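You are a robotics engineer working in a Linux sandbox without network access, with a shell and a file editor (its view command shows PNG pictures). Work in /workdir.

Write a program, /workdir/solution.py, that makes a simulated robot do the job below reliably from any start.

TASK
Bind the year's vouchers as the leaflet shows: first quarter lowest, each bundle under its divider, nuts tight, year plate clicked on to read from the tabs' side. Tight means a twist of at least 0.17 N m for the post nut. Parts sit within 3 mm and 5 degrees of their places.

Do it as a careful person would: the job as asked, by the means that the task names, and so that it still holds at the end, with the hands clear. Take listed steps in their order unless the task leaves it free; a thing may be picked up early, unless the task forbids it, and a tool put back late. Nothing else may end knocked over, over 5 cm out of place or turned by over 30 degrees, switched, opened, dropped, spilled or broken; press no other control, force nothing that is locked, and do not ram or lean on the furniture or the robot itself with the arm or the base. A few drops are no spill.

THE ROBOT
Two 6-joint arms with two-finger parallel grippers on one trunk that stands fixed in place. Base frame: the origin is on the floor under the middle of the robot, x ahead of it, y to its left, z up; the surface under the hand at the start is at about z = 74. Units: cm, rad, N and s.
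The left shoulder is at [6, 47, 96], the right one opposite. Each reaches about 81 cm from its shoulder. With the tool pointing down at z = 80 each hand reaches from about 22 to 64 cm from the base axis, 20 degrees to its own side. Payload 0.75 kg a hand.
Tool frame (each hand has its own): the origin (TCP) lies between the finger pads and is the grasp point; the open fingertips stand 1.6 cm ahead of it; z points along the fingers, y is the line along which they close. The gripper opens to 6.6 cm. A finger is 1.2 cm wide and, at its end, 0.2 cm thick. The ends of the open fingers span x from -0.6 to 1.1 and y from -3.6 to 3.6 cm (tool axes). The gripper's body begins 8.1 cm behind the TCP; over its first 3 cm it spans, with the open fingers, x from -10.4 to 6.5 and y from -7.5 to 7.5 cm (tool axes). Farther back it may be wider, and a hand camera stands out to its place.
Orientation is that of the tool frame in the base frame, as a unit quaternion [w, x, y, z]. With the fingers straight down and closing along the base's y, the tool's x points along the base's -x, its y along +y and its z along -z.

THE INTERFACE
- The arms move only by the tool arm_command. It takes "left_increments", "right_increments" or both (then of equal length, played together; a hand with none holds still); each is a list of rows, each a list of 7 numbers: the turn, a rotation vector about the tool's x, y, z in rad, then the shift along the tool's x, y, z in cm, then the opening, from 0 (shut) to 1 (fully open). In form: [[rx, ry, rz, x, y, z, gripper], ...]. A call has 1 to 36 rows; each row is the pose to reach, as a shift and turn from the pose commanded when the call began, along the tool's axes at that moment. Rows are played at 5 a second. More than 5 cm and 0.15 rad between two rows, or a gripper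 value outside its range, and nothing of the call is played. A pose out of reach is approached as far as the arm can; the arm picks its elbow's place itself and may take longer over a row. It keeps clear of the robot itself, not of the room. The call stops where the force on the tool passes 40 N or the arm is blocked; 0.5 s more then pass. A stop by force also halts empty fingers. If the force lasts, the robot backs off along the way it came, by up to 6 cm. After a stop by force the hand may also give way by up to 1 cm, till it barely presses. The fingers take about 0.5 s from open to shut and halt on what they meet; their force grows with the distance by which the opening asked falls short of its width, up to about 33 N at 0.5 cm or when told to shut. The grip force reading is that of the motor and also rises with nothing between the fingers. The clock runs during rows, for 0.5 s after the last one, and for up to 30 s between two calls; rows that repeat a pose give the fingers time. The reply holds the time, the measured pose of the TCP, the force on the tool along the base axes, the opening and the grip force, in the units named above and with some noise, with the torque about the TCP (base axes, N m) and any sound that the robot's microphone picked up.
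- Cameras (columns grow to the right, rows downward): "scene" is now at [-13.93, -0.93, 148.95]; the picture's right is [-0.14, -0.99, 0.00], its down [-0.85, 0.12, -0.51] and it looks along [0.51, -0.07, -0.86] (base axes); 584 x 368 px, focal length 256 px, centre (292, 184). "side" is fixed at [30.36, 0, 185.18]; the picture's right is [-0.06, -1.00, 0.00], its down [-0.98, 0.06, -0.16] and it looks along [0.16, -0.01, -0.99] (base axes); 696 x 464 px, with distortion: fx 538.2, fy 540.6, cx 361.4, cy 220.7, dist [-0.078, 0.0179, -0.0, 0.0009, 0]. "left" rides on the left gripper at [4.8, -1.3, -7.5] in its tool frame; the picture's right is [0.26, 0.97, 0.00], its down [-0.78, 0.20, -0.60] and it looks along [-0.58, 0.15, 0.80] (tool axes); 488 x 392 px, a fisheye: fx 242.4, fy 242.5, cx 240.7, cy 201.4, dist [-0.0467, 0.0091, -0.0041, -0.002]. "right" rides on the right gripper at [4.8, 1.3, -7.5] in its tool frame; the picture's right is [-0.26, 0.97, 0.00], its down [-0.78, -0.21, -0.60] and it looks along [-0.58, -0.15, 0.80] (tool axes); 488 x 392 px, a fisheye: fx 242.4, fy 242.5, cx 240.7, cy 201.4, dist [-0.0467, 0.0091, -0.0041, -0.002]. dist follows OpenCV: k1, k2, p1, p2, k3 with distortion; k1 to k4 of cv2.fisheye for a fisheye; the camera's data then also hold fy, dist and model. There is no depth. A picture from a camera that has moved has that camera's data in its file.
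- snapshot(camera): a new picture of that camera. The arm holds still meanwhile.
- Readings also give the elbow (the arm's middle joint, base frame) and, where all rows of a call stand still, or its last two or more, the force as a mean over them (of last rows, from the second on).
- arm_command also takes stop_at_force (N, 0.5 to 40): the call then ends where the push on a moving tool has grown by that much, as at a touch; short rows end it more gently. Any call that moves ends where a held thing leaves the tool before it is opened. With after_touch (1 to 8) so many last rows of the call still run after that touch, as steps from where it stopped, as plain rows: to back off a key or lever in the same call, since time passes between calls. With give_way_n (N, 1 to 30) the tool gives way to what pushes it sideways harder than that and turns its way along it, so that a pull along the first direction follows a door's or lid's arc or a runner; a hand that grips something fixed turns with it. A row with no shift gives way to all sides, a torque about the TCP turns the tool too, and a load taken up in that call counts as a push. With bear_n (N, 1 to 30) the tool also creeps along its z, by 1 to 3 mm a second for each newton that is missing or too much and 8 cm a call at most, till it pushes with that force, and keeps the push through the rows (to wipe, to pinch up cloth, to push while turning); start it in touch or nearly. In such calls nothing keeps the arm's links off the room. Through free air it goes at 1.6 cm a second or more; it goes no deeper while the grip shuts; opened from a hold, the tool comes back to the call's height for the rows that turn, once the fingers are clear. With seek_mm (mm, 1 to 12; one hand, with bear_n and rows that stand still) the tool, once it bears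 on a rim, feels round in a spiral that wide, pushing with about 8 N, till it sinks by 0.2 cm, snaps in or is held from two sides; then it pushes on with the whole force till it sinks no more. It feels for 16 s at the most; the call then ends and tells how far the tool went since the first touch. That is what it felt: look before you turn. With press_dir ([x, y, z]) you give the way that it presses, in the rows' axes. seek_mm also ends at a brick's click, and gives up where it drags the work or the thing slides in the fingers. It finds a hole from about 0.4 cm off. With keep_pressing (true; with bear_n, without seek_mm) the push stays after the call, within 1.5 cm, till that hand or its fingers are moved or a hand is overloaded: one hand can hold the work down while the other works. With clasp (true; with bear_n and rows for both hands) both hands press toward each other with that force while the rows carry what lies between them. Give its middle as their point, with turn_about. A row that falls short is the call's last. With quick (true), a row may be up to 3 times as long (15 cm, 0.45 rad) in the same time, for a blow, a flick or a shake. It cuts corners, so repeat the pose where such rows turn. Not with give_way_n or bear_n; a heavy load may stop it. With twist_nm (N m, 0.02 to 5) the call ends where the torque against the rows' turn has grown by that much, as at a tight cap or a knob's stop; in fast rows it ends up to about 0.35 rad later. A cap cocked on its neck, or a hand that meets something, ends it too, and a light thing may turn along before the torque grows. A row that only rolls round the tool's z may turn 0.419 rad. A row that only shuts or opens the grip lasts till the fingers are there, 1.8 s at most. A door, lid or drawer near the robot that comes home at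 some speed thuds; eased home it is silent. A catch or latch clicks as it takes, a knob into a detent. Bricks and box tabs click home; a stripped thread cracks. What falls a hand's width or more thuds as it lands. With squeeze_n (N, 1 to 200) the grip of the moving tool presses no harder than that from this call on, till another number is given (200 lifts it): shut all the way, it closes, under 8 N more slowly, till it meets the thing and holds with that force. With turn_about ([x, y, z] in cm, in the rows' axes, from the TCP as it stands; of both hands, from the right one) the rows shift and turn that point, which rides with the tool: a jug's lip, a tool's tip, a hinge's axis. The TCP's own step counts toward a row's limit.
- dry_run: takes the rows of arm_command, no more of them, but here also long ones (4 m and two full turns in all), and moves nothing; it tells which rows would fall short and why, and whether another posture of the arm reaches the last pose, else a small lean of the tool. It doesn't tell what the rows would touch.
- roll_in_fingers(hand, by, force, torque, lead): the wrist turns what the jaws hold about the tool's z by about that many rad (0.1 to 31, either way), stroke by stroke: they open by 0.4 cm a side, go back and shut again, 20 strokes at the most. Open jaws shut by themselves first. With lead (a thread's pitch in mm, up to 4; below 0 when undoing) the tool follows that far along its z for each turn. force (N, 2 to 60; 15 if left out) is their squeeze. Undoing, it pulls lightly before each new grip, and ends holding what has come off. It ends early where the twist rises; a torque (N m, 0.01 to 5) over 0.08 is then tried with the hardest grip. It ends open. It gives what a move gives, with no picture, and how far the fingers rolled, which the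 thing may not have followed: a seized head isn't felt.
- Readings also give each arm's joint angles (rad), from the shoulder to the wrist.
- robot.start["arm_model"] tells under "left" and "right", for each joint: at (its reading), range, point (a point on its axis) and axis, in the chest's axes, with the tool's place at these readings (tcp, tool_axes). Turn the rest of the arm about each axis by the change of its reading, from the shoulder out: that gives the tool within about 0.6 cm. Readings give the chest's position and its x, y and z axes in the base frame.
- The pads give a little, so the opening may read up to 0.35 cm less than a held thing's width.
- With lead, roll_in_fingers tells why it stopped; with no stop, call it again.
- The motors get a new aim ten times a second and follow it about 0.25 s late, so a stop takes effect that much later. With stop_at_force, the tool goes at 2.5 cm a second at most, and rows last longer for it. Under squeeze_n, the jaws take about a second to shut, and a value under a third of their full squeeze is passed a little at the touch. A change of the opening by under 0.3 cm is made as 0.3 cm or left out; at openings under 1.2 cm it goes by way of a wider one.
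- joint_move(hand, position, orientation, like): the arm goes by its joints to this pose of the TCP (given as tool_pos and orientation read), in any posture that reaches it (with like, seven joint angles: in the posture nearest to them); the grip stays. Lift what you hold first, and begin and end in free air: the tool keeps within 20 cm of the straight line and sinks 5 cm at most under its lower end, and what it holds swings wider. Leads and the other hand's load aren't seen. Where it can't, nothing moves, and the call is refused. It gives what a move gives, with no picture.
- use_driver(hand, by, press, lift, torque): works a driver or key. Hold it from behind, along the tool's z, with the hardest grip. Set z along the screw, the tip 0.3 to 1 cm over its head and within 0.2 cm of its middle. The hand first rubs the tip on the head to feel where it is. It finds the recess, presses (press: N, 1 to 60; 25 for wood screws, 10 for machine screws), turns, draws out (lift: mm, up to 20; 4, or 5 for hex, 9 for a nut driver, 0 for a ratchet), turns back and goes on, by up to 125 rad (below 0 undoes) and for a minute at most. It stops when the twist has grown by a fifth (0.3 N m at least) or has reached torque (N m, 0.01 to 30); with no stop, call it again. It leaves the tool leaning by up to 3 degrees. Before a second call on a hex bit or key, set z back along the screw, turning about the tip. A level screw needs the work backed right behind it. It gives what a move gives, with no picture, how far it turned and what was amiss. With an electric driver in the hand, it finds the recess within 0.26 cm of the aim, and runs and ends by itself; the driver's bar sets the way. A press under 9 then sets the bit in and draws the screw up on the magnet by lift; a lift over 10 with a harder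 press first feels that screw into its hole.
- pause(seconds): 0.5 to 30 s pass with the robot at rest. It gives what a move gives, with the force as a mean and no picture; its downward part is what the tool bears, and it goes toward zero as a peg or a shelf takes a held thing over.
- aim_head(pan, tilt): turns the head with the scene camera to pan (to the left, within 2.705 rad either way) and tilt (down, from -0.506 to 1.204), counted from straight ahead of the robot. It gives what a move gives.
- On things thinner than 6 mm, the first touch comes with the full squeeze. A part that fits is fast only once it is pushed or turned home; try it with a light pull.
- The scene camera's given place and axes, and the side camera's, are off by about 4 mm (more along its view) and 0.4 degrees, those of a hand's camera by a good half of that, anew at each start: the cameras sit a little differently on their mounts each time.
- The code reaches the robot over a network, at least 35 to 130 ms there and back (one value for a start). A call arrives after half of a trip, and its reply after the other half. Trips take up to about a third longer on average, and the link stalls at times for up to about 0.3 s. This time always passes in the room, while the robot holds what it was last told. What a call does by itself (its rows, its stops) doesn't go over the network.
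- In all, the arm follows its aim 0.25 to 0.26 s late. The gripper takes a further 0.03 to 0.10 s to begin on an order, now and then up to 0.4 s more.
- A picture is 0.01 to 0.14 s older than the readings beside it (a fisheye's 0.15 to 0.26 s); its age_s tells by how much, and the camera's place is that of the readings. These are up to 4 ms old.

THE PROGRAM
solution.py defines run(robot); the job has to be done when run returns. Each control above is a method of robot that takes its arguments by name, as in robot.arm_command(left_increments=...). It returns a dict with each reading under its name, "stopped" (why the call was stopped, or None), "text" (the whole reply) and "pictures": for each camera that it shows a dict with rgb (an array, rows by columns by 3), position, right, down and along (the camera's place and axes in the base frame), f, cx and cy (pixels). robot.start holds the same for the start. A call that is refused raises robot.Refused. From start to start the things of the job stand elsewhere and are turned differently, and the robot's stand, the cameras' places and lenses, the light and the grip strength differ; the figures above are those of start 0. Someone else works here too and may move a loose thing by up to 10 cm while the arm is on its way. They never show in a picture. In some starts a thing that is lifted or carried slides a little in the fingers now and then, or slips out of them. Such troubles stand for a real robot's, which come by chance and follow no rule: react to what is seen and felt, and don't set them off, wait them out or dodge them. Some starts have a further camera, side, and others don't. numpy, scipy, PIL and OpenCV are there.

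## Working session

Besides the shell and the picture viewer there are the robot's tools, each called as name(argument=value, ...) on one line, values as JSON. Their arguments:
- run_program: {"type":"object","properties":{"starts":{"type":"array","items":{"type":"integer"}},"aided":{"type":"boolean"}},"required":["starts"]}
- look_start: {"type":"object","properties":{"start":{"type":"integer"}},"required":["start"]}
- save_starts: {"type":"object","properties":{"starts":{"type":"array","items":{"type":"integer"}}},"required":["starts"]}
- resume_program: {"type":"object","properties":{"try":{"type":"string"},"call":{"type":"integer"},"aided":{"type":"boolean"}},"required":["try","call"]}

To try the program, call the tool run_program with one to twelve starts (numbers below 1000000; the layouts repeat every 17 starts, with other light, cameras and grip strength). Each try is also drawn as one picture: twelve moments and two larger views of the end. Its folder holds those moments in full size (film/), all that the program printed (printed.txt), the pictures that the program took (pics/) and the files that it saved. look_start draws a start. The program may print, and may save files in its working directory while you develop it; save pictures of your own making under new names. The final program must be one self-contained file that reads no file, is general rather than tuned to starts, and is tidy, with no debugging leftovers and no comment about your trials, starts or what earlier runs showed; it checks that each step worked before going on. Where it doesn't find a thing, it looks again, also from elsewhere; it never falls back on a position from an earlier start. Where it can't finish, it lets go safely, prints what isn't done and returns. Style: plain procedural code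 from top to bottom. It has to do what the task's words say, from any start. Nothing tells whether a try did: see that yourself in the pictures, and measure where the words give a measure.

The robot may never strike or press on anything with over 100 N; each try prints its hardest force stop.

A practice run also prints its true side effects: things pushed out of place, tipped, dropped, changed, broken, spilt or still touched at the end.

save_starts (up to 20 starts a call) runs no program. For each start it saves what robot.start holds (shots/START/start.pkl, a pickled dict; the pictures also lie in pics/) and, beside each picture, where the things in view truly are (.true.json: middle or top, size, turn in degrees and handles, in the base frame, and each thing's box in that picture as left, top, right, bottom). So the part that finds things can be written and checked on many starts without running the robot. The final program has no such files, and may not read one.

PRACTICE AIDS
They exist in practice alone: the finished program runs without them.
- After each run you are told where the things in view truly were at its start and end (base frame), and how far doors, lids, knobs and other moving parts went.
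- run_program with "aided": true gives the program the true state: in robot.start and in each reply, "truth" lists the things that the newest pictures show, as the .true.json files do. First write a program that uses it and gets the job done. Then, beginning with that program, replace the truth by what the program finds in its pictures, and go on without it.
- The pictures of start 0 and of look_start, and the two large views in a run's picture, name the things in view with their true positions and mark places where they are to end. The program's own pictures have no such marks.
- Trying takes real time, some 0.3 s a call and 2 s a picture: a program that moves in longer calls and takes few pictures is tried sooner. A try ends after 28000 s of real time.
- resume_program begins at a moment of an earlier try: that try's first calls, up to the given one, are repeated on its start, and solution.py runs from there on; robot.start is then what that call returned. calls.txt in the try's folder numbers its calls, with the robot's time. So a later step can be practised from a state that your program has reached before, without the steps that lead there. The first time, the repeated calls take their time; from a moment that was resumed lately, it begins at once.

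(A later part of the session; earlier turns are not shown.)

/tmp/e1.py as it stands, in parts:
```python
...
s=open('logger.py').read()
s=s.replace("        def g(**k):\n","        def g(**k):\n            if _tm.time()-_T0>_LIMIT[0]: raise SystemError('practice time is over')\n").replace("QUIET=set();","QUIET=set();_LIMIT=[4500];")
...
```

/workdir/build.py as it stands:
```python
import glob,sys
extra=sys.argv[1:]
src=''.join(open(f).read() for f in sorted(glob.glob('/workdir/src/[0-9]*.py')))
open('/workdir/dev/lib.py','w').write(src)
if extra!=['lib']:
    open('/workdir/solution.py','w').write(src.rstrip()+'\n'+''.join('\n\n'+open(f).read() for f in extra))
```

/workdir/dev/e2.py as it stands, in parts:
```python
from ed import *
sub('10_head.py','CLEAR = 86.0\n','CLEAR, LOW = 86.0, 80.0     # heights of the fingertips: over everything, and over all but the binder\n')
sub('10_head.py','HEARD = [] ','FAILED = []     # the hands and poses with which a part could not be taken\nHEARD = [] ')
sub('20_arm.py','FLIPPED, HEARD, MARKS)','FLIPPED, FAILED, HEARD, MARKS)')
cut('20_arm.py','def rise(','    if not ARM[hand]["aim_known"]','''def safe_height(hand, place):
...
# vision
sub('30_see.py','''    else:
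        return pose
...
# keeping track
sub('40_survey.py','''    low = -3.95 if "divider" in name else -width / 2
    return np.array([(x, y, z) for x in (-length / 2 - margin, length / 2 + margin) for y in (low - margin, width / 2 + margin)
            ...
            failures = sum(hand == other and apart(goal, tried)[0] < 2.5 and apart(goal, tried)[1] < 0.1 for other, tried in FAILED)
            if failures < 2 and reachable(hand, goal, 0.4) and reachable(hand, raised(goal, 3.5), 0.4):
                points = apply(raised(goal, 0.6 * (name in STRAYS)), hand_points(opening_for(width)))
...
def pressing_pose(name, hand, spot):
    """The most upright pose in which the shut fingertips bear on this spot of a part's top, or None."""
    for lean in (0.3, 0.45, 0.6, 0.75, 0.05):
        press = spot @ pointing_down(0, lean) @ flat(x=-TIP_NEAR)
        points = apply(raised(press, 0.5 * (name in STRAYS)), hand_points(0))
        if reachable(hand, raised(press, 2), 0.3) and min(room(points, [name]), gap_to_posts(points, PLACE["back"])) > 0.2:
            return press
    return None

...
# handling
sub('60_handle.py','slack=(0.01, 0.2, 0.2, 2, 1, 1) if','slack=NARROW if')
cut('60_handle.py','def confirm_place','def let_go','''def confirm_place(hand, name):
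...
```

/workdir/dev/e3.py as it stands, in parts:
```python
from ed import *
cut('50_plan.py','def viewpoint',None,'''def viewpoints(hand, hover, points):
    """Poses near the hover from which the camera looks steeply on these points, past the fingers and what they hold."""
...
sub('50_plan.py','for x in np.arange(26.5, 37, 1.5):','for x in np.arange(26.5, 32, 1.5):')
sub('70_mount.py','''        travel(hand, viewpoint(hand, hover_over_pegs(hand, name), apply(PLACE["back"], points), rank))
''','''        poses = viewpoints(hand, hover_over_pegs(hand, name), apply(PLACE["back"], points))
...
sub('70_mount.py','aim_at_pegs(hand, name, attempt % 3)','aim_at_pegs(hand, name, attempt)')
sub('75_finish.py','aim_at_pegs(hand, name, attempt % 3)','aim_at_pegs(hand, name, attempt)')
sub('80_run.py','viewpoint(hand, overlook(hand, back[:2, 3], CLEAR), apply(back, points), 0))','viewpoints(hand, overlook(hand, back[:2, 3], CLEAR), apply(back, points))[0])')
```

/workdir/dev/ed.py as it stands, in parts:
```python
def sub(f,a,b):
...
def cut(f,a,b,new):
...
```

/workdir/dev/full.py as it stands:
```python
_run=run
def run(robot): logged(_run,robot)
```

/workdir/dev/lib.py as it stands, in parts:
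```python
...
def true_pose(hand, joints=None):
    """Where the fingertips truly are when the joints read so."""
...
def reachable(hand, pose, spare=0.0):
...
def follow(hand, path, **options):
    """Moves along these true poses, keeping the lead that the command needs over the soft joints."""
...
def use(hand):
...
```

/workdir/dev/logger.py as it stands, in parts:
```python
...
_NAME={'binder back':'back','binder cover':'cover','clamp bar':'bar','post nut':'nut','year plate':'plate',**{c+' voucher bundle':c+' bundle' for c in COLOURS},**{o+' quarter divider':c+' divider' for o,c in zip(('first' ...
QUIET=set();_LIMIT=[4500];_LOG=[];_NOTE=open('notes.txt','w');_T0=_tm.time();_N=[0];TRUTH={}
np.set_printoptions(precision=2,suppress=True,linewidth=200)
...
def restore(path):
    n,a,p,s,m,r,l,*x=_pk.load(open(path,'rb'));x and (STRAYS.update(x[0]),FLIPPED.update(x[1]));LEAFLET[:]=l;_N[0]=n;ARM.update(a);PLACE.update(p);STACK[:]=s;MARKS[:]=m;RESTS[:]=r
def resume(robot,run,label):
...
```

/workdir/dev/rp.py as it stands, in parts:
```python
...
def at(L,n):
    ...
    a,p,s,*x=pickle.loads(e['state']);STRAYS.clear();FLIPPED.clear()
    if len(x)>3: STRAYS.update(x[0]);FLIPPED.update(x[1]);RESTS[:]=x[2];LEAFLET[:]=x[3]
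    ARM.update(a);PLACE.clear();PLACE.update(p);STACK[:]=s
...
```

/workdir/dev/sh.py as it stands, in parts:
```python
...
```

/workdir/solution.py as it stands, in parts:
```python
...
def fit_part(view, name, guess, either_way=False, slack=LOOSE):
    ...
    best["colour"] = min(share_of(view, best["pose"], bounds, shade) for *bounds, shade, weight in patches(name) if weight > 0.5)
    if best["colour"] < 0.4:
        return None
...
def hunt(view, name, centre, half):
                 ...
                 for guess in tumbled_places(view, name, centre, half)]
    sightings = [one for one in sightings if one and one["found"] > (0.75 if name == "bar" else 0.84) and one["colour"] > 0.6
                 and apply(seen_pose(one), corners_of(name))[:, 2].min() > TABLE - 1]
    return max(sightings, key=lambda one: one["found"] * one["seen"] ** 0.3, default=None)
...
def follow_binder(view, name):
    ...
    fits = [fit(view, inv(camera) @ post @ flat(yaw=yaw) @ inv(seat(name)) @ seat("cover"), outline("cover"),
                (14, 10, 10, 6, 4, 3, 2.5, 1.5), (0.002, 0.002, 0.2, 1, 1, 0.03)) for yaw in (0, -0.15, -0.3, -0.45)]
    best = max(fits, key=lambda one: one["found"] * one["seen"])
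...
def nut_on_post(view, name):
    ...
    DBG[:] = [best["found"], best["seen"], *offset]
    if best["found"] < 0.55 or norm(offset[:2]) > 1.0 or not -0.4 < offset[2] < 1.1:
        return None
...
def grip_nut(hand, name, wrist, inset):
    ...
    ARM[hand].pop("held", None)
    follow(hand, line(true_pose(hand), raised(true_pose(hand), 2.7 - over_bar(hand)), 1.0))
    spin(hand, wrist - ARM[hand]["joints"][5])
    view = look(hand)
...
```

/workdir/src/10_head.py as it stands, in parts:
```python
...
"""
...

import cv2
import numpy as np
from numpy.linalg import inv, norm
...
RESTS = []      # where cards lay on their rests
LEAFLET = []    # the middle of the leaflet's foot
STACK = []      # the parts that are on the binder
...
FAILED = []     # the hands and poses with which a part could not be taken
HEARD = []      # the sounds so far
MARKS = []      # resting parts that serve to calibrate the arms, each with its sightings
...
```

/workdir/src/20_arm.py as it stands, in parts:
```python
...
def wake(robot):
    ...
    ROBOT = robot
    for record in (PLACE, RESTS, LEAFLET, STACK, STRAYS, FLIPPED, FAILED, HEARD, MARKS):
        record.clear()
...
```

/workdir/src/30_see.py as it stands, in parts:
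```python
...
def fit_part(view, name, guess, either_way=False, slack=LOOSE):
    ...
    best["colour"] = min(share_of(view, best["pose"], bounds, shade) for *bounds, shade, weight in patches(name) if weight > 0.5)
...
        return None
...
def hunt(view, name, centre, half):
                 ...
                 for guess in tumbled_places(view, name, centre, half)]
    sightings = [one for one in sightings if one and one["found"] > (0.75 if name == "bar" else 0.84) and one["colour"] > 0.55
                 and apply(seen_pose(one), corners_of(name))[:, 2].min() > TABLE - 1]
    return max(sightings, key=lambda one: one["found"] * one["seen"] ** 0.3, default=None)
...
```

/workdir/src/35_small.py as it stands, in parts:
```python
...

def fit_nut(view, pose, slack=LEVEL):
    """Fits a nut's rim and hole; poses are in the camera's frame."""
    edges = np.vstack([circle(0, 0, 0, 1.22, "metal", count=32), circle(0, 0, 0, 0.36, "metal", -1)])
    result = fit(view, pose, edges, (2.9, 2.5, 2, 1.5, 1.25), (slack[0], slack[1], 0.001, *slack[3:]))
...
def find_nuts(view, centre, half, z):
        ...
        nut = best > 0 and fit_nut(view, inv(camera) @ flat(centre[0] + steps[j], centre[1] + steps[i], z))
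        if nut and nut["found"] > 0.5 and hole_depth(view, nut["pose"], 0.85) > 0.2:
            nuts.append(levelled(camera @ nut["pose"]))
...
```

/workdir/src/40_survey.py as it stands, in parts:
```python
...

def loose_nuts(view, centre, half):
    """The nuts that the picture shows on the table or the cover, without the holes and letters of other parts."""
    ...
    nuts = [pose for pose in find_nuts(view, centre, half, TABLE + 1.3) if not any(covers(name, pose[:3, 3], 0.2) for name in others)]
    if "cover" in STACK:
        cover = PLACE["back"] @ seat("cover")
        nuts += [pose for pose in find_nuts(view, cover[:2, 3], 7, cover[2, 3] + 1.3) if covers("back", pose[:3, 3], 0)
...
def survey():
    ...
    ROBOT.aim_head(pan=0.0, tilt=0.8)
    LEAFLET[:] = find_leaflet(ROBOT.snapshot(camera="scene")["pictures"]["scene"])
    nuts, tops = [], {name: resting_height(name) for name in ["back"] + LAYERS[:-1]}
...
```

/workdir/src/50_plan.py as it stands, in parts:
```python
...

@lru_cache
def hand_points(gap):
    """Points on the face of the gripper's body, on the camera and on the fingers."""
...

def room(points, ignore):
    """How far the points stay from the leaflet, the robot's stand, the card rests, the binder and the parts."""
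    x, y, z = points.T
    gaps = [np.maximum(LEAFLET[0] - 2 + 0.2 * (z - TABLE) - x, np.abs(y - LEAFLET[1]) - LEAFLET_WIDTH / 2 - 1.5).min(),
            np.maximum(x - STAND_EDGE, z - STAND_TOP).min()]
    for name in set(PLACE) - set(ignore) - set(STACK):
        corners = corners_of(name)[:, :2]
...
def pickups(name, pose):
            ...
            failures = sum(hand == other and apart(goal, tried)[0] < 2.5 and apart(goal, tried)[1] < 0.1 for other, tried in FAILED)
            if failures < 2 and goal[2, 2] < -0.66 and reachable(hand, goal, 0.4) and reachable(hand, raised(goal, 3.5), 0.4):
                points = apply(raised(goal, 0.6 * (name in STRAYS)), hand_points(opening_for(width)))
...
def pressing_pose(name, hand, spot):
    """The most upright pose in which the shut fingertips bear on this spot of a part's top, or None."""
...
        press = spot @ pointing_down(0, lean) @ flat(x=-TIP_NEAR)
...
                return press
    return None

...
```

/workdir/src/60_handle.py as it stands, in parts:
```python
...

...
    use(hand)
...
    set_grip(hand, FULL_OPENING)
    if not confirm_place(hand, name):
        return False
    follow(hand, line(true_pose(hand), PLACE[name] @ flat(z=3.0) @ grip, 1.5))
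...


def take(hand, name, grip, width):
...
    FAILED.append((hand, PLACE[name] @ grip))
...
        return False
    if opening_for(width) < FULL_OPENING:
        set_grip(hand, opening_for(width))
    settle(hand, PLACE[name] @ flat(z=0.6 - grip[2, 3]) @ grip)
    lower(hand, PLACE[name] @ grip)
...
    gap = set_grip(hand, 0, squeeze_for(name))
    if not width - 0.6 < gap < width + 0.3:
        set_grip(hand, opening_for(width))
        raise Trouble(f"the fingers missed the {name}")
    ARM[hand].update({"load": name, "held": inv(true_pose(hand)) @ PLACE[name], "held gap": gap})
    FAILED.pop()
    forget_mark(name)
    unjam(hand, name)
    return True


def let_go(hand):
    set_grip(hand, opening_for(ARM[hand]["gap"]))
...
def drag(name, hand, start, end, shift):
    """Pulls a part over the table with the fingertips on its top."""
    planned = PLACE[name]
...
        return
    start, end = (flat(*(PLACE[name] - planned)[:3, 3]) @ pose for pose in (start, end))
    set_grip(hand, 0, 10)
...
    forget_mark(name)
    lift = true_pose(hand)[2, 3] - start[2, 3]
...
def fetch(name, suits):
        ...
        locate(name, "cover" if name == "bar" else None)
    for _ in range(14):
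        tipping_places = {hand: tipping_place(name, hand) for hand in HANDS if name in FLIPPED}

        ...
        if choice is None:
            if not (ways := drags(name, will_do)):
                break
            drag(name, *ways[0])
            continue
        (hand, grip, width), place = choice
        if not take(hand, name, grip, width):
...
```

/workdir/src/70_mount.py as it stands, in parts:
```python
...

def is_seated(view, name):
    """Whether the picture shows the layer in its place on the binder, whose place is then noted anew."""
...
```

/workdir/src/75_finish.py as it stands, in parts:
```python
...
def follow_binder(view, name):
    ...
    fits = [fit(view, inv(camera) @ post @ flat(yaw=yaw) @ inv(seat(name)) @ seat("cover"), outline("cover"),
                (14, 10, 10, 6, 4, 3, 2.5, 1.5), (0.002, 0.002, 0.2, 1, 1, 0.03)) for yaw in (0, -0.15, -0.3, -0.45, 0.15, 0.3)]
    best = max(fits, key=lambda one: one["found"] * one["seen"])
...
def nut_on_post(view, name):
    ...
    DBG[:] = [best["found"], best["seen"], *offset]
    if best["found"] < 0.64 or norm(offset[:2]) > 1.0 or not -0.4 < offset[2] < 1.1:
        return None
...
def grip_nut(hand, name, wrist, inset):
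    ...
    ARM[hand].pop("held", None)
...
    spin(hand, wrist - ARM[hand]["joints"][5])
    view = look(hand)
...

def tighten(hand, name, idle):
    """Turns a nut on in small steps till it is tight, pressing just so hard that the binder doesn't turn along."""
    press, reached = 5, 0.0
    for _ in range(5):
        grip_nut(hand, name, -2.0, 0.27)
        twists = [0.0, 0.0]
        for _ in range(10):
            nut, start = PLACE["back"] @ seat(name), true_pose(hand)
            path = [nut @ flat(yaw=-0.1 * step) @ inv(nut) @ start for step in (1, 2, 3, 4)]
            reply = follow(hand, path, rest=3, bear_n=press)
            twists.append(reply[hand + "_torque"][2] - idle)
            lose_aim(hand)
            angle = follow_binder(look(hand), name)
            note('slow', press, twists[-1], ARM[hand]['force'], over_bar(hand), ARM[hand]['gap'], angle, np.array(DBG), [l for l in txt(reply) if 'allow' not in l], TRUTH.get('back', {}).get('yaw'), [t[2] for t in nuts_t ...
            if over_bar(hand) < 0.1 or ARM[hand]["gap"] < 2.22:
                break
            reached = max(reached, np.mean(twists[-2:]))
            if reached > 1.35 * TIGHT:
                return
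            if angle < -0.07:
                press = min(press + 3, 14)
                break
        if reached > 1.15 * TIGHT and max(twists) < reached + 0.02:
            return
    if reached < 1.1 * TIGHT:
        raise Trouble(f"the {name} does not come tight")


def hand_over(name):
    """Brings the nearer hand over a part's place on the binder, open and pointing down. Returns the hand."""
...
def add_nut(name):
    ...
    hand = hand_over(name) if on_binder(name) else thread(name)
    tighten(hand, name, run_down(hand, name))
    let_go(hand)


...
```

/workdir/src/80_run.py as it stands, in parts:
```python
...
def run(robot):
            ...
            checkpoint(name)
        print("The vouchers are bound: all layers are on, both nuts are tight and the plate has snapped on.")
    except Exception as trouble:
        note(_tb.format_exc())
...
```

```bash
cd /workdir/dev && cat > e40.py <<'EOF'
from ed import *
# 1, 2: approach, drag, take
cut('60_handle.py','def take(','def let_go(','''def approach(hand, name, grip):
    """Comes over a part in two steps, looking at it after each. False if it doesn't lie as it was thought to."""
    use(hand)
    travel(hand, at_height(PLACE[name] @ grip @ flat(z=-10), CLEAR))
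    set_grip(hand, FULL_OPENING)
    if not confirm_place(hand, name):
        return False
    follow(hand, line(true_pose(hand), PLACE[name] @ flat(z=3.0) @ grip, 1.5))
    return confirm_place(hand, name)


def take(hand, name, grip, width):
    """Shuts the fingers on a part. False if that has to be planned anew."""
    FAILED.append((hand, PLACE[name] @ grip))
    if not approach(hand, name, grip):
        return False
    if opening_for(width) < FULL_OPENING:
        set_grip(hand, opening_for(width))
    settle(hand, PLACE[name] @ flat(z=0.6 - grip[2, 3]) @ grip)
    lower(hand, PLACE[name] @ grip)
    if true_pose(hand)[2, 3] > (PLACE[name] @ grip)[2, 3] + 0.8:
        raise Trouble(f"the fingers don't get down to the {name}")
    gap = set_grip(hand, 0, squeeze_for(name))
    if not width - 0.6 < gap < width + 0.3:
        set_grip(hand, opening_for(width))
        raise Trouble(f"the fingers missed the {name}")
    ARM[hand].update({"load": name, "held": inv(true_pose(hand)) @ PLACE[name], "held gap": gap})
    FAILED.pop()
    forget_mark(name)
    unjam(hand, name)
    return True


''')
sub('60_handle.py','''    use(hand)
    travel(hand, aloft(hand, start))
    set_grip(hand, FULL_OPENING)
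    planned = PLACE[name]
    if not confirm_place(hand, name):
        return
    start, end = (flat(*(PLACE[name] - planned)[:3, 3]) @ pose for pose in (start, end))
    set_grip(hand, 0, 10)
    follow(hand, line(true_pose(hand), raised(start, 3), 1.5))
    settle(hand, raised(start, 0.5), 0.25)
''','''    planned = PLACE[name]
    if not approach(hand, name, inv(planned) @ start):
        return
    start, end = (flat(*(PLACE[name] - planned)[:3, 3]) @ pose for pose in (start, end))
    set_grip(hand, 0, 10)
    settle(hand, raised(start, 0.5), 0.2)
''')
sub('50_plan.py','''            if failures < 2 and reachable(hand, goal, 0.4)''','''            if failures < 2 and goal[2, 2] < -0.66 and reachable(hand, goal, 0.4)''')
sub('50_plan.py','''    for lean in (0.3, 0.45, 0.6, 0.75, 0.05):
        press = spot @ pointing_down(0, lean) @ flat(x=-TIP_NEAR)
        points = apply(raised(press, 0.5 * (name in STRAYS)), hand_points(0))
        if reachable(hand, raised(press, 2), 0.3) and min(room(points, [name]), gap_to_posts(points, PLACE["back"])) > 0.2:
            return press
''','''    for lean in (0.3, 0.45, 0.6, 0.75, 0.88, 0.05):
        press = spot @ pointing_down(0, lean) @ flat(x=-TIP_NEAR)
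        if reachable(hand, raised(press, 2), 0.3):
            points = np.vstack([apply(raised(press, 0.5 * (name in STRAYS)), hand_points(0)), apply(raised(press, 3), hand_points(FULL_OPENING))])
            if min(room(points, [name]), gap_to_posts(points, PLACE["back"]), points[:, 2].min() - TABLE + 0.1) > 0.2:
                return press
''')
sub('50_plan.py','def hand_points(gap):','@lru_cache\ndef hand_points(gap):')
sub('10_head.py','import cv2\n','from functools import lru_cache\n\nimport cv2\n')
# 3, 4: nuts
sub('75_finish.py','''    follow(hand, line(true_pose(hand), raised(true_pose(hand), 2.7 - over_bar(hand)), 1.0))
    spin(''','''    for _ in range(4):
        if over_bar(hand) < 2.0:
            follow(hand, line(true_pose(hand), raised(true_pose(hand), 2.9 - over_bar(hand)), 1.0))
    spin(''')
sub('75_finish.py','for yaw in (0, -0.15, -0.3, -0.45)]','for yaw in (0, -0.15, -0.3, -0.45, 0.15, 0.3)]')
sub('75_finish.py','if best["found"] < 0.55 or norm','if best["found"] < 0.64 or norm')
# 6
sub('30_see.py','if best["colour"] < 0.4:','if best["colour"] < (0.25 if "bundle" in name else 0.4):')
sub('30_see.py','one["colour"] > 0.6\n','one["colour"] > 0.55\n')
EOF
python3 e40.py; cd ..; python3 build.py lib; cd dev; python3 - <<'EOF'
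from rp import *
# lift heights at nut looks
for pat in ['031_start24','031_start51','031_start39','031_start35','031_start32']:
    L=loadlog(pat);o=[]
    for e in L:
        if 'pic' in e and e['where'][-2]=='grip_nut':
            a,p,s,*x=pickle.loads(e['state']);ARM.update(a);PLACE.update(p);STACK[:]=s
            o.append(over_bar(e['args']['camera']))
    print(pat,len(o),np.percentile(o,[0,5,25,50,100]).round(2))
EOF
```

```text
031_start24 38 [0.99 1.08 1.19 1.33 3.78]
031_start51 20 [1.06 1.15 1.3  1.4  1.96]
031_start39 17 [1.   1.02 1.14 1.39 1.96]
031_start35 17 [0.86 1.08 1.18 1.24 2.38]
031_start32 29 [0.61 1.   1.13 1.33 3.5 ]
```

```bash
cd /workdir/dev && cat > e41.py <<'EOF'
from ed import *
cut('75_finish.py','def tighten(','def hand_over(','''def tighten(hand, name, idle):
    """Turns a nut on in small steps till it is tight, pressing just so hard that the binder doesn't turn along.

    The wrist's reading is rough, so it has to be far over the mark, or over it after several grips. Returns that twist.
    """
    press, twists = 5, [0.0, 0.0]
    for margin in (1.6, 1.2, 1.15, 1.05, 1.0, 1.0):
        grip_nut(hand, name, -2.0, 0.27)
        for _ in range(10):
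            nut, start = PLACE["back"] @ seat(name), true_pose(hand)
            path = [nut @ flat(yaw=-0.1 * step) @ inv(nut) @ start for step in (1, 2, 3, 4)]
            reply = follow(hand, path, rest=3, bear_n=press, twist_nm=0.5)
            lose_aim(hand)
            angle = follow_binder(look(hand), name)
            note('slow', press, reply[hand + "_torque"][2] - idle, ARM[hand]['force'], over_bar(hand), ARM[hand]['gap'], angle, np.array(DBG), reply['stopped'], TRUTH.get('back', {}).get('yaw'), [t[2] for t in nuts_truth(_LOG[-1]['reply']) if t[0] == 'post n' and norm(np.array(t[1]) - nut[:3, 3]) < 3])
            if reply["stopped"] or over_bar(hand) < 0.1 or ARM[hand]["gap"] < 2.22:
                break
            twists.append(reply[hand + "_torque"][2] - idle)
            if np.mean(twists[-2:]) > 1.6 * TIGHT:
                return np.mean(twists[-2:])
            if angle < -0.07:
                press = min(press + 3, 14)
                break
        if margin < 1.6 and np.mean(sorted(twists)[-2:]) > margin * TIGHT:
            break
    return np.mean(sorted(twists)[-2:])


''')
sub('75_finish.py','''    tighten(hand, name, run_down(hand, name))
    let_go(hand)
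''','''    TWISTS[name] = tighten(hand, name, run_down(hand, name))
    note('twist', TWISTS[name])
    let_go(hand)
    if TWISTS[name] < 0.6 * TIGHT:
        raise Trouble(f"the {name} does not come tight")
''')
sub('10_head.py','HEARD = [] ','TWISTS = {}     # per nut: the twist that it was seen to take\nHEARD = [] ')
sub('20_arm.py','FAILED, HEARD, MARKS','FAILED, TWISTS, HEARD, MARKS')
sub('80_run.py','''        print("The vouchers are bound: all layers are on, both nuts are tight and the plate has snapped on.")
''','''        print("All layers and both nuts are on, and the plate has snapped on.")
        for name, twist in TWISTS.items():
            print(f"The {name} took {twist:.2f} N m" + ("." if twist >= TIGHT else ": it may not be tight."))
''')
# 5: pressing a layer home
cut('70_mount.py','def is_seated(',None,'''def is_seated(view, name, tolerance):
    """Whether the picture shows the layer in its place on the binder, whose place is then noted anew."""
    goal = PLACE["back"] @ seat(name)
    pose = sight_flat(view, name, goal, goal[:2, 3], 4)
    note('seated', name, None if pose is None else to_vector(inv(goal) @ pose) * [57, 57, 57, 10, 10, 10])
    if pose is None:
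        return None
    PLACE[name] = pose @ flat(yaw=np.pi) if name == "bar" and abs(yaw_of(inv(goal) @ pose)) > np.pi / 2 else pose
    back = levelled(PLACE[name] @ inv(seat(name)), PLACE["back"][2, 3])
    if name in FLIPPED or tilt_of(pose) > 0.05 or abs(pose[2, 3] - goal[2, 3]) > tolerance or not posts_fit(view, back):
        return False
    if name != "bar":
        PLACE["back"] = back
    return True


def hangs_on_posts(name):
    holes = apply(inv(PLACE["back"]) @ PLACE[name], [(*hole, -SIZE[name][2]) for hole in holes_of(name)])
    return name not in FLIPPED and norm(holes[:, :2] - POSTS, axis=1).max() < 0.7 and holes[:, 2].max() < POST_HEIGHT - 0.3


def press_home(hand, name):
    """Pushes a layer that hangs on the posts down onto the stack, with the shut fingertips between the posts."""
    spot = PLACE["back"] @ flat(0, POSTS[0][1], seat(name)[2, 3])
    press = min([spot @ pointing_down(yaw) @ flat(x=-(TIP_NEAR + TIP_FAR) / 2) for yaw in (0, np.pi)], key=lambda pose: abs(joints_for(hand, pose)[5]))
    travel(hand, aloft(hand, press))
    set_grip(hand, 0, 10)
    settle(hand, at_height(press, PLACE["back"][2, 3] + POST_HEIGHT + 0.5), 0.15)
    glide(hand, at_height(press, max(apply(PLACE[name], (0, holes_of(name)[0][1], 0))[2], press[2, 3]) + 0.3))
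    for _ in range(3):
        bear_down(hand, [true_pose(hand)] * 8, 5)
        note('home', true_pose(hand)[2, 3] - press[2, 3], ARM[hand]['force'])
        if true_pose(hand)[2, 3] < press[2, 3] + 0.15:
            break
    rise(hand)
    set_grip(hand, FULL_OPENING)


def see_home(view, name):
    """Whether a layer is in its place on the binder. One that hangs on the posts is pressed down first."""
    for tolerance in (0.35, 0.5, 0.6):
        seated = is_seated(view, name, tolerance)
        if seated is not False or tolerance == 0.6 or not hangs_on_posts(name):
            return bool(seated)
        press_home(view["hand"], name)
        view = look(view["hand"])


def add_layer(name):
    """Lowers a layer over the posts and lets it go on the stack."""
    hand = thread(name)
    arm = ARM[hand]
    end = mounting_pose(name, hand, inv(arm["held"])) @ inv(arm["held"])
    lower(hand, at_height(end, max(end[2, 3], PLACE["back"][2, 3] + stack_height() + 0.15)))
    note('down', arm['force'], to_vector(inv(end) @ true_pose(hand)) * [57, 57, 57, 10, 10, 10])
    let_go(hand)
    PLACE[name] = PLACE["back"] @ seat(name)
    set_grip(hand, FULL_OPENING)
    if not see_home(look(hand), name):
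        raise Trouble(f"the {name} is not seen on the stack")
''')
sub('80_run.py','is_seated(view, name)','see_home(view, name)')
# 7: nuts
sub('35_small.py','''def fit_nut(view, pose, slack=LEVEL):
    """Fits a nut's rim and hole; poses are in the camera's frame."""
    edges = np.vstack([circle(0, 0, 0, 1.22, "metal", count=32),''','''def fit_nut(view, pose, slack=LEVEL):
    """Fits a nut's rim and hole; poses are in the camera's frame."""
    edges = np.vstack([circle(0, 0, 0, 1.22, "metal", depth=1.3 * (slack == LEVEL), count=32),''')
sub('35_small.py','nut["found"] > 0.5 and hole','nut["found"] > 0.44 and hole')
cut('40_survey.py','def loose_nuts(','    if "cover" in STACK:\n        cover','''def behind_stack(view, point):
    """Whether the stack stands between the camera and this point."""
    ray = camera_pose(view)[:3, 3] - point
    return any(covers("back", point + ray * (z - point[2]) / ray[2], 0) for z in np.arange(point[2], TABLE + stack_height(), 0.5))


def loose_nuts(view, centre, half):
    """The nuts that the picture shows on the table or the cover, without the holes and letters of other parts."""
    others = [name for name in PLACE if name not in NUTS and name not in STACK]
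    nuts = [pose for pose in find_nuts(view, centre, half, TABLE + 1.3)
            if not any(covers(name, pose[:3, 3], 0.2) for name in others) and not behind_stack(view, pose[:3, 3])]
''')
EOF
python3 e41.py; cd ..; python3 build.py lib; cd dev; cat > v3.py <<'EOF'
from rp import *
L=loadlog('031_start21')
print([n for n,w in pics(L) if 400<n<466])
for n in [n for n,w in pics(L) if 400<n<466]:
    v=at(L,n);print(n,[ (np.round(p[:2,3],2)) for p in loose_nuts(v,np.array([75,-28]),14)],[t['centre'] for t in next(e for e in L if e['n']==n)['reply']['truth'] if 'nut' in t['name'] and t['centre'][0]>70])
v=at(L,449);print(LEAFLET,PLACE['first nut'][:3,3])
for x in ([75.3,-28.4],[75.05,-27.7]):
  PLACE['first nut']=flat(*x,75.3)
  t0=time.time();d=drags('first nut',lambda h,g:can_mount('first nut',h,g));print(len(pickups('first nut',PLACE['first nut'])),len(d),[(h,tilt_of(a@pointing_down()).round(2),s[:2,3]) for h,a,b,s in d[:2]],time.time()-t0)
EOF
python3 v3.py
```

```text
[405, 407, 412, 415, 418, 426, 430, 440, 446, 449, 454, 457, 462, 465]
405 [array([ 68.72, -28.78])] []
407 [array([ 75.3 , -28.39])] [[74.6, -28.4, 74.6]]
412 [] [[74.6, -28.4, 74.6]]
415 [array([ 75.3 , -28.34]), array([ 78.44, -25.64])] [[74.6, -28.4, 74.6]]
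418 [array([ 75.27, -28.4 ])] [[74.6, -28.4, 74.6]]
426 [array([ 75.05, -28.15])] [[74.4, -28.1, 74.6]]
430 [array([ 75.1 , -28.21])] [[74.4, -28.1, 74.6]]
440 [array([ 74.95, -27.71])] [[74.3, -27.7, 74.6]]
446 [] [[74.3, -27.7, 74.6]]
449 [array([ 75.07, -27.68])] [[74.3, -27.7, 74.6]]
454 [] [[74.3, -27.7, 74.6]]
457 [array([ 75.01, -27.7 ])] [[74.3, -27.7, 74.6]]
462 [] [[74.3, -27.7, 74.6]]
465 [array([ 75.05, -27.7 ])] [[74.3, -27.7, 74.6]]
[np.float64(76.0), np.float64(-3.0)] [ 74.94 -27.71  75.3 ]
0 0 [] 0.024018287658691406
0 0 [] 0.020810842514038086
```

```bash
cd /workdir/dev && python3 sh.py 1 031_start21:407,415,418; python3 - <<'EOF'
from rp import *
L=loadlog('031_start21')
e=next(e for e in L if e['n']==415)
for t in e['reply']['truth']: print(t['name'],t['centre'],t.get('size'),t['yaw'])
e=next(e for e in L if e['call']=='snapshot' and e['args']['camera']=='scene')
for t in e['reply']['truth']: 
    if 'leaf' in t['name']: print(t)
EOF
```

```text
binder back [27.3, -1.0, 78.1] [14.6, 6.0, 8.2] 91.0
red voucher bundle [27.3, -1.0, 75.0] [14.0, 5.7, 1.1] 90.0
first quarter divider [27.7, -0.9, 75.7] [14.0, 6.8, 0.2] 91.0
yellow voucher bundle [27.2, -1.1, 76.5] [14.0, 5.7, 1.4] 91.0
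second quarter divider [27.9, -0.9, 77.3] [14.0, 6.8, 0.2] 91.0
green voucher bundle [27.2, -1.0, 77.9] [14.0, 5.7, 1.0] 91.0
third quarter divider [27.8, -0.9, 78.5] [14.0, 6.8, 0.2] 91.0
blue voucher bundle [27.3, -1.1, 79.2] [14.0, 5.7, 1.3] 91.0
fourth quarter divider [27.8, -1.0, 80.0] [14.0, 6.8, 0.2] 91.0
binder cover [27.3, -0.9, 80.5] [14.6, 5.8, 0.9] 91.0
clamp bar [25.5, -1.1, 80.7] [11.0, 1.6, 0.5] 90.0
post nut [60.2, 0.4, 74.6] [2.5, 2.5, 1.3] 12.0
post nut [74.6, -28.4, 74.6] [2.5, 2.5, 1.3] 21.0
year plate [53.5, -42.2, 74.4] [4.4, 2.0, 0.9] 106.0
long card rest [41.1, 34.5, 74.6] [28.0, 10.0, 1.2] -87.0
leaflet [84.6, -3.4, 87.3] [42.0, 19.3, 26.5] -84.0
```

View /workdir/pics/a.png

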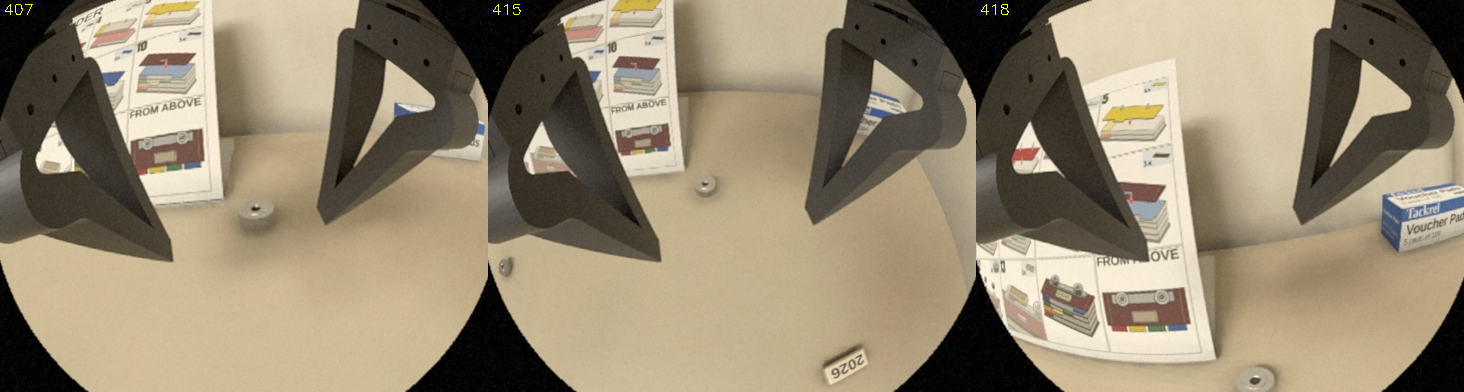

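```bash
cd /workdir/dev && cat > e42.py <<'EOF'
from ed import *
sub('50_plan.py','''def room(points, ignore):
    """How far the points stay from the leaflet, the robot's stand, the card rests, the binder and the parts."""
    x, y, z = points.T
    gaps = [np.maximum(LEAFLET[0] - 2 + 0.2 * (z - TABLE) - x, np.abs(y - LEAFLET[1]) - LEAFLET_WIDTH / 2 - 1.5).min(),
            np.maximum(x - STAND_EDGE, z - STAND_TOP).min()]
''','''def gap_to_leaflet(points):
    """How far the points stay from the leaflet, with a margin for its being turned."""
    x, y, z = points.T
    return np.maximum(LEAFLET[0] - 2 + 0.2 * (z - TABLE) - x, np.abs(y - LEAFLET[1]) - LEAFLET_WIDTH / 2 - 1.5).min()


def room(points, ignore):
    """How far the points stay from the leaflet, the robot's stand, the card rests, the binder and the parts."""
    gaps = [gap_to_leaflet(points) + LEAFLET[2], np.maximum(points[:, 0] - STAND_EDGE, points[:, 2] - STAND_TOP).min()]
''')
sub('10_head.py',"# the middle of the leaflet's foot","# the middle of the leaflet's foot, and how much of the margin round it may be used")
sub('40_survey.py','LEAFLET[:] = find_leaflet(ROBOT.snapshot(camera="scene")["pictures"]["scene"])','LEAFLET[:] = *find_leaflet(ROBOT.snapshot(camera="scene")["pictures"]["scene"]), 0.0')
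sub('40_survey.py','''    nuts = [pose for pose in find_nuts(view, centre, half, TABLE + 1.3)
            if not any(covers(name, pose[:3, 3], 0.2) for name in others) and not behind_stack(view, pose[:3, 3])]
''','''    nuts = [pose for pose in find_nuts(view, centre, half, TABLE + 1.3) if gap_to_leaflet(pose[:3, 3]) > -1
            and not any(covers(name, pose[:3, 3], 0.2) for name in others) and not behind_stack(view, pose[:3, 3])]
''')
sub('60_handle.py','''    for _ in range(14):
        tipping''','''    LEAFLET[2] = 0.0
    for _ in range(16):
        tipping''')
sub('60_handle.py','''            if not (ways := drags(name, will_do)):
                break
            drag(name, *ways[0])
            continue
''','''            if ways := drags(name, will_do):
                drag(name, *ways[0])
            elif LEAFLET[2] < 3:
                LEAFLET[2] += 1.0
            else:
                break
            continue
''')
EOF
python3 e42.py; sed -i 's/LEAFLET\[:\]=x\[3\]/LEAFLET[:]=(list(x[3])+[0.])[:3]/' rp.py; sed -i 's/LEAFLET\[:\]=l;/LEAFLET[:]=(list(l)+[0.])[:3];/' logger.py; cd ..; python3 build.py lib; cd dev; cat > v3.py <<'EOF'
from rp import *
L=loadlog('031_start21')
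v=at(L,449)
for x in ([75.3,-28.4],[75.05,-27.7],[72,-20],[72.5,-15],[70,-5],[78,-40]):
 for m in (0,1,2,3):
  PLACE['first nut']=flat(*x,75.3);LEAFLET[2]=m
  t0=time.time();d=drags('first nut',lambda h,g:can_mount('first nut',h,g));p=pickups('first nut',PLACE['first nut'])
  if d or p or m==3: print(x,m,len(p),len(d),[(h,tilt_of(a@pointing_down()).round(2),s[:2,3]) for h,a,b,s in d[:1]],round(time.time()-t0,1));break
EOF
python3 v3.py; cat r2.py | head -40
```

```text
[75.3, -28.4] 1 2 86 [('right', np.float64(0.75), array([-15.,   0.]))] 3.9
[75.05, -27.7] 1 2 63 [('right', np.float64(0.75), array([-12.14,  -8.82]))] 2.9
[72, -20] 0 3 97 [('right', np.float64(0.75), array([-15.,   0.]))] 4.4
[72.5, -15] 0 0 68 [('right', np.float64(0.88), array([-15.69,  -5.1 ]))] 2.9
[70, -5] 3 0 0 [] 0.0
[78, -40] 0 0 101 [('right', np.float64(0.75), array([-15.,   0.]))] 4.2
from r1 import *
for s in range(17):
    setup(s);t0=time.time()
    RESTS[:]=[r for r in RESTS if apart(levelled(r,0),levelled(PLACE['bar'],0))[0]>1]
    pl=binder_places();goal=pl[0][0];out=[]
    def d(x): return '%s l%.2f o%.1f'%(x[0][0],np.arccos(-x[1][2,2]),x[1][0,3])
    for n in ['back']+LAYERS+list(NUTS)+['plate']:
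        suits=(lambda h,g:can_place(h,g,goal)) if n=='back' else (lambda h,g:can_mount(n,h,g))
        for k in range(4):
            o=pickups(n,PLACE[n]);o2=[x for x in o if suits(*x[:2])]
            if o2:
                if np.arccos(-o2[0][1][2,2])>.46: out.append(n+':'+d(o2[0]))
                break
            st=next(((x,g) for x in o[:3] if (g:=staging_place(n,x[0],x[1],suits)) is not None),None)
            if st: out.append(n+':stage '+d(st[0])+'>%.0f,%.0f'%tuple(st[1][:2,3]));PLACE[n]=st[1];continue
            dr=drags(n,suits)
            if not dr: out.append(n+':STUCK');break
            out.append(n+':drag %s %.1f'%(dr[0][0][0],norm(dr[0][3][:2,3])));PLACE[n]=dr[0][3]@PLACE[n]
        else: out.append(n+':LOOP')
        if n=="back": PLACE[n]=goal
        else: STACK.append(n)
    print(s,goal[:2,3],round(yaw_of(goal),2),pl[0][1],'%.0fs|'%(time.time()-t0),' | '.join(out).replace(' bundle','B').replace(' divider','D'))
```

```bash
cd /workdir/dev && grep -n LEAFLET r1.py; sed -i 's/    setup(s);t0=time.time()/    setup(s);t0=time.time();LEAFLET[:]=(list(LEAFLET)+[0.])[:3]/' r2.py; timeout 560 python3 r2.py | cut -c1-330
```

```text
4:    LEAFLET[:]=LF[s]
0 [26.5  4.5] 1.82 [] 4s| yellowB:drag r 10.5 | yellowD:stage l l0.72 o0.8>56,60
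1 [28.   4.5] 1.57 [] 3s| greenB:drag r 15.0 | blueB:r l0.60 o0.3 | plate:stage l l0.45 o-0.4>47,12
2 [28.  -1.5] 1.57 [] 2s| greenB:r l0.60 o-1.7 | blueB:l l0.60 o0.7 | first nut:stage r l0.45 o-0.4>56,-27
3 [29.5 -1.5] 1.57 [] 2s| yellowD:stage l l0.60 o5.6>46,15 | first nut:stage r l0.15 o0.4>53,-21 | second nut:stage r l0.60 o0.2>53,-21 | plate:stage r l0.45 o-0.4>56,-27
4 [26.5 -1.5] 1.57 [] 2s| greenB:drag l 9.0 | first nut:stage l l0.72 o0.2>47,12 | second nut:stage r l0.45 o0.4>56,-27
5 [29.5 -1.5] 1.57 [] 3s| blueB:drag r 10.5 | blueB:l l0.60 o0.7 | first nut:stage r l0.15 o0.3>53,-21 | second nut:stage r l0.45 o-0.0>56,-27 | plate:drag r 10.5
6 [28.  3.] 1.57 [] 2s| greenB:l l0.60 o1.7 | first nut:stage r l0.45 o0.1>44,-9 | plate:stage r l0.72 o-0.0>56,-27
7 [29.5 -1.5] 1.57 ['first nut'] 2s| yellowB:l l0.60 o-0.3 | first nut:STUCK | plate:stage r l0.60 o0.3>50,-15
8 [26.5 -1.5] 1.57 [] 4s| yellowB:drag r 7.5
9 [28.  -1.5] 1.57 [] 2s| yellowD:stage l l0.60 o5.6>46,14 | first nut:stage r l0.72 o-0.3>56,-39
10 [29.5  1.5] 1.57 [] 3s| greenB:stage r l0.60 o0.7>56,-27 | blueB:drag l 6.0
11 [29.5 -1.5] 1.57 [] 3s| yellowD:l l0.60 o0.8 | greenB:drag l 3.0 | greenB:l l0.60 o0.7 | first nut:stage r l0.15 o-0.0>56,-39
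12 [26.5  4.5] 1.57 [] 3s| greenB:drag l 13.5 | first nut:stage r l0.30 o0.3>56,-30 | plate:stage r l0.60 o-0.3>53,-21
13 [28.  -1.5] 1.57 [] 3s| yellowB:drag r 10.5 | yellowD:l l0.60 o0.8 | plate:drag r 7.5
14 [29.5 -1.5] 1.57 [] 2s| yellowB:stage r l0.72 o-0.3>50,-18 | greenB:stage r l0.72 o-3.2>47,-12
15 [26.5  4.5] 1.57 [] 3s| yellowB:stage r l0.72 o-1.7>56,-27 | greenB:drag l 12.0 | plate:stage r l0.45 o-0.0>56,-27
16 [26.5 -1.5] 1.57 [] 2s| greenB:drag r 7.5 | blueB:stage r l0.72 o0.7>47,-12
```

```bash
cd /workdir && grep -h "END t" runs/031_start*/notes.txt; cat > dev/home.py <<'EOF'
# practice: some layers are pressed down whether they need it or not
_see_home=see_home
def see_home(view,name):
    ok=_see_home(view,name)
    if ok and name in _FORCE:
        _FORCE.discard(name);note('FORCED',name,hangs_on_posts(name))
        press_home(view['hand'],name);ok=_see_home(look(view['hand']),name)
    return ok
_FORCE={(['red bundle','red divider','green divider','cover','bar','bar'])[int(_tm.time()*1000)%6]}
EOF
sed -i 's/_LIMIT=\[4500\]/_LIMIT=[5000]/' dev/logger.py; python3 build.py dev/logger.py dev/home.py dev/full.py && python3 -c "
import ast;ast.parse(open('solution.py').read())"; python3 -m pyflakes solution.py 2>/dev/null | head
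```

```text
[770] END t=2208 cpu=82
[1083] END t=3922 cpu=47
[1561] END t=4501 cpu=119
[902] END t=2911 cpu=41
[981] END t=2953 cpu=53
[877] END t=3170 cpu=43
```

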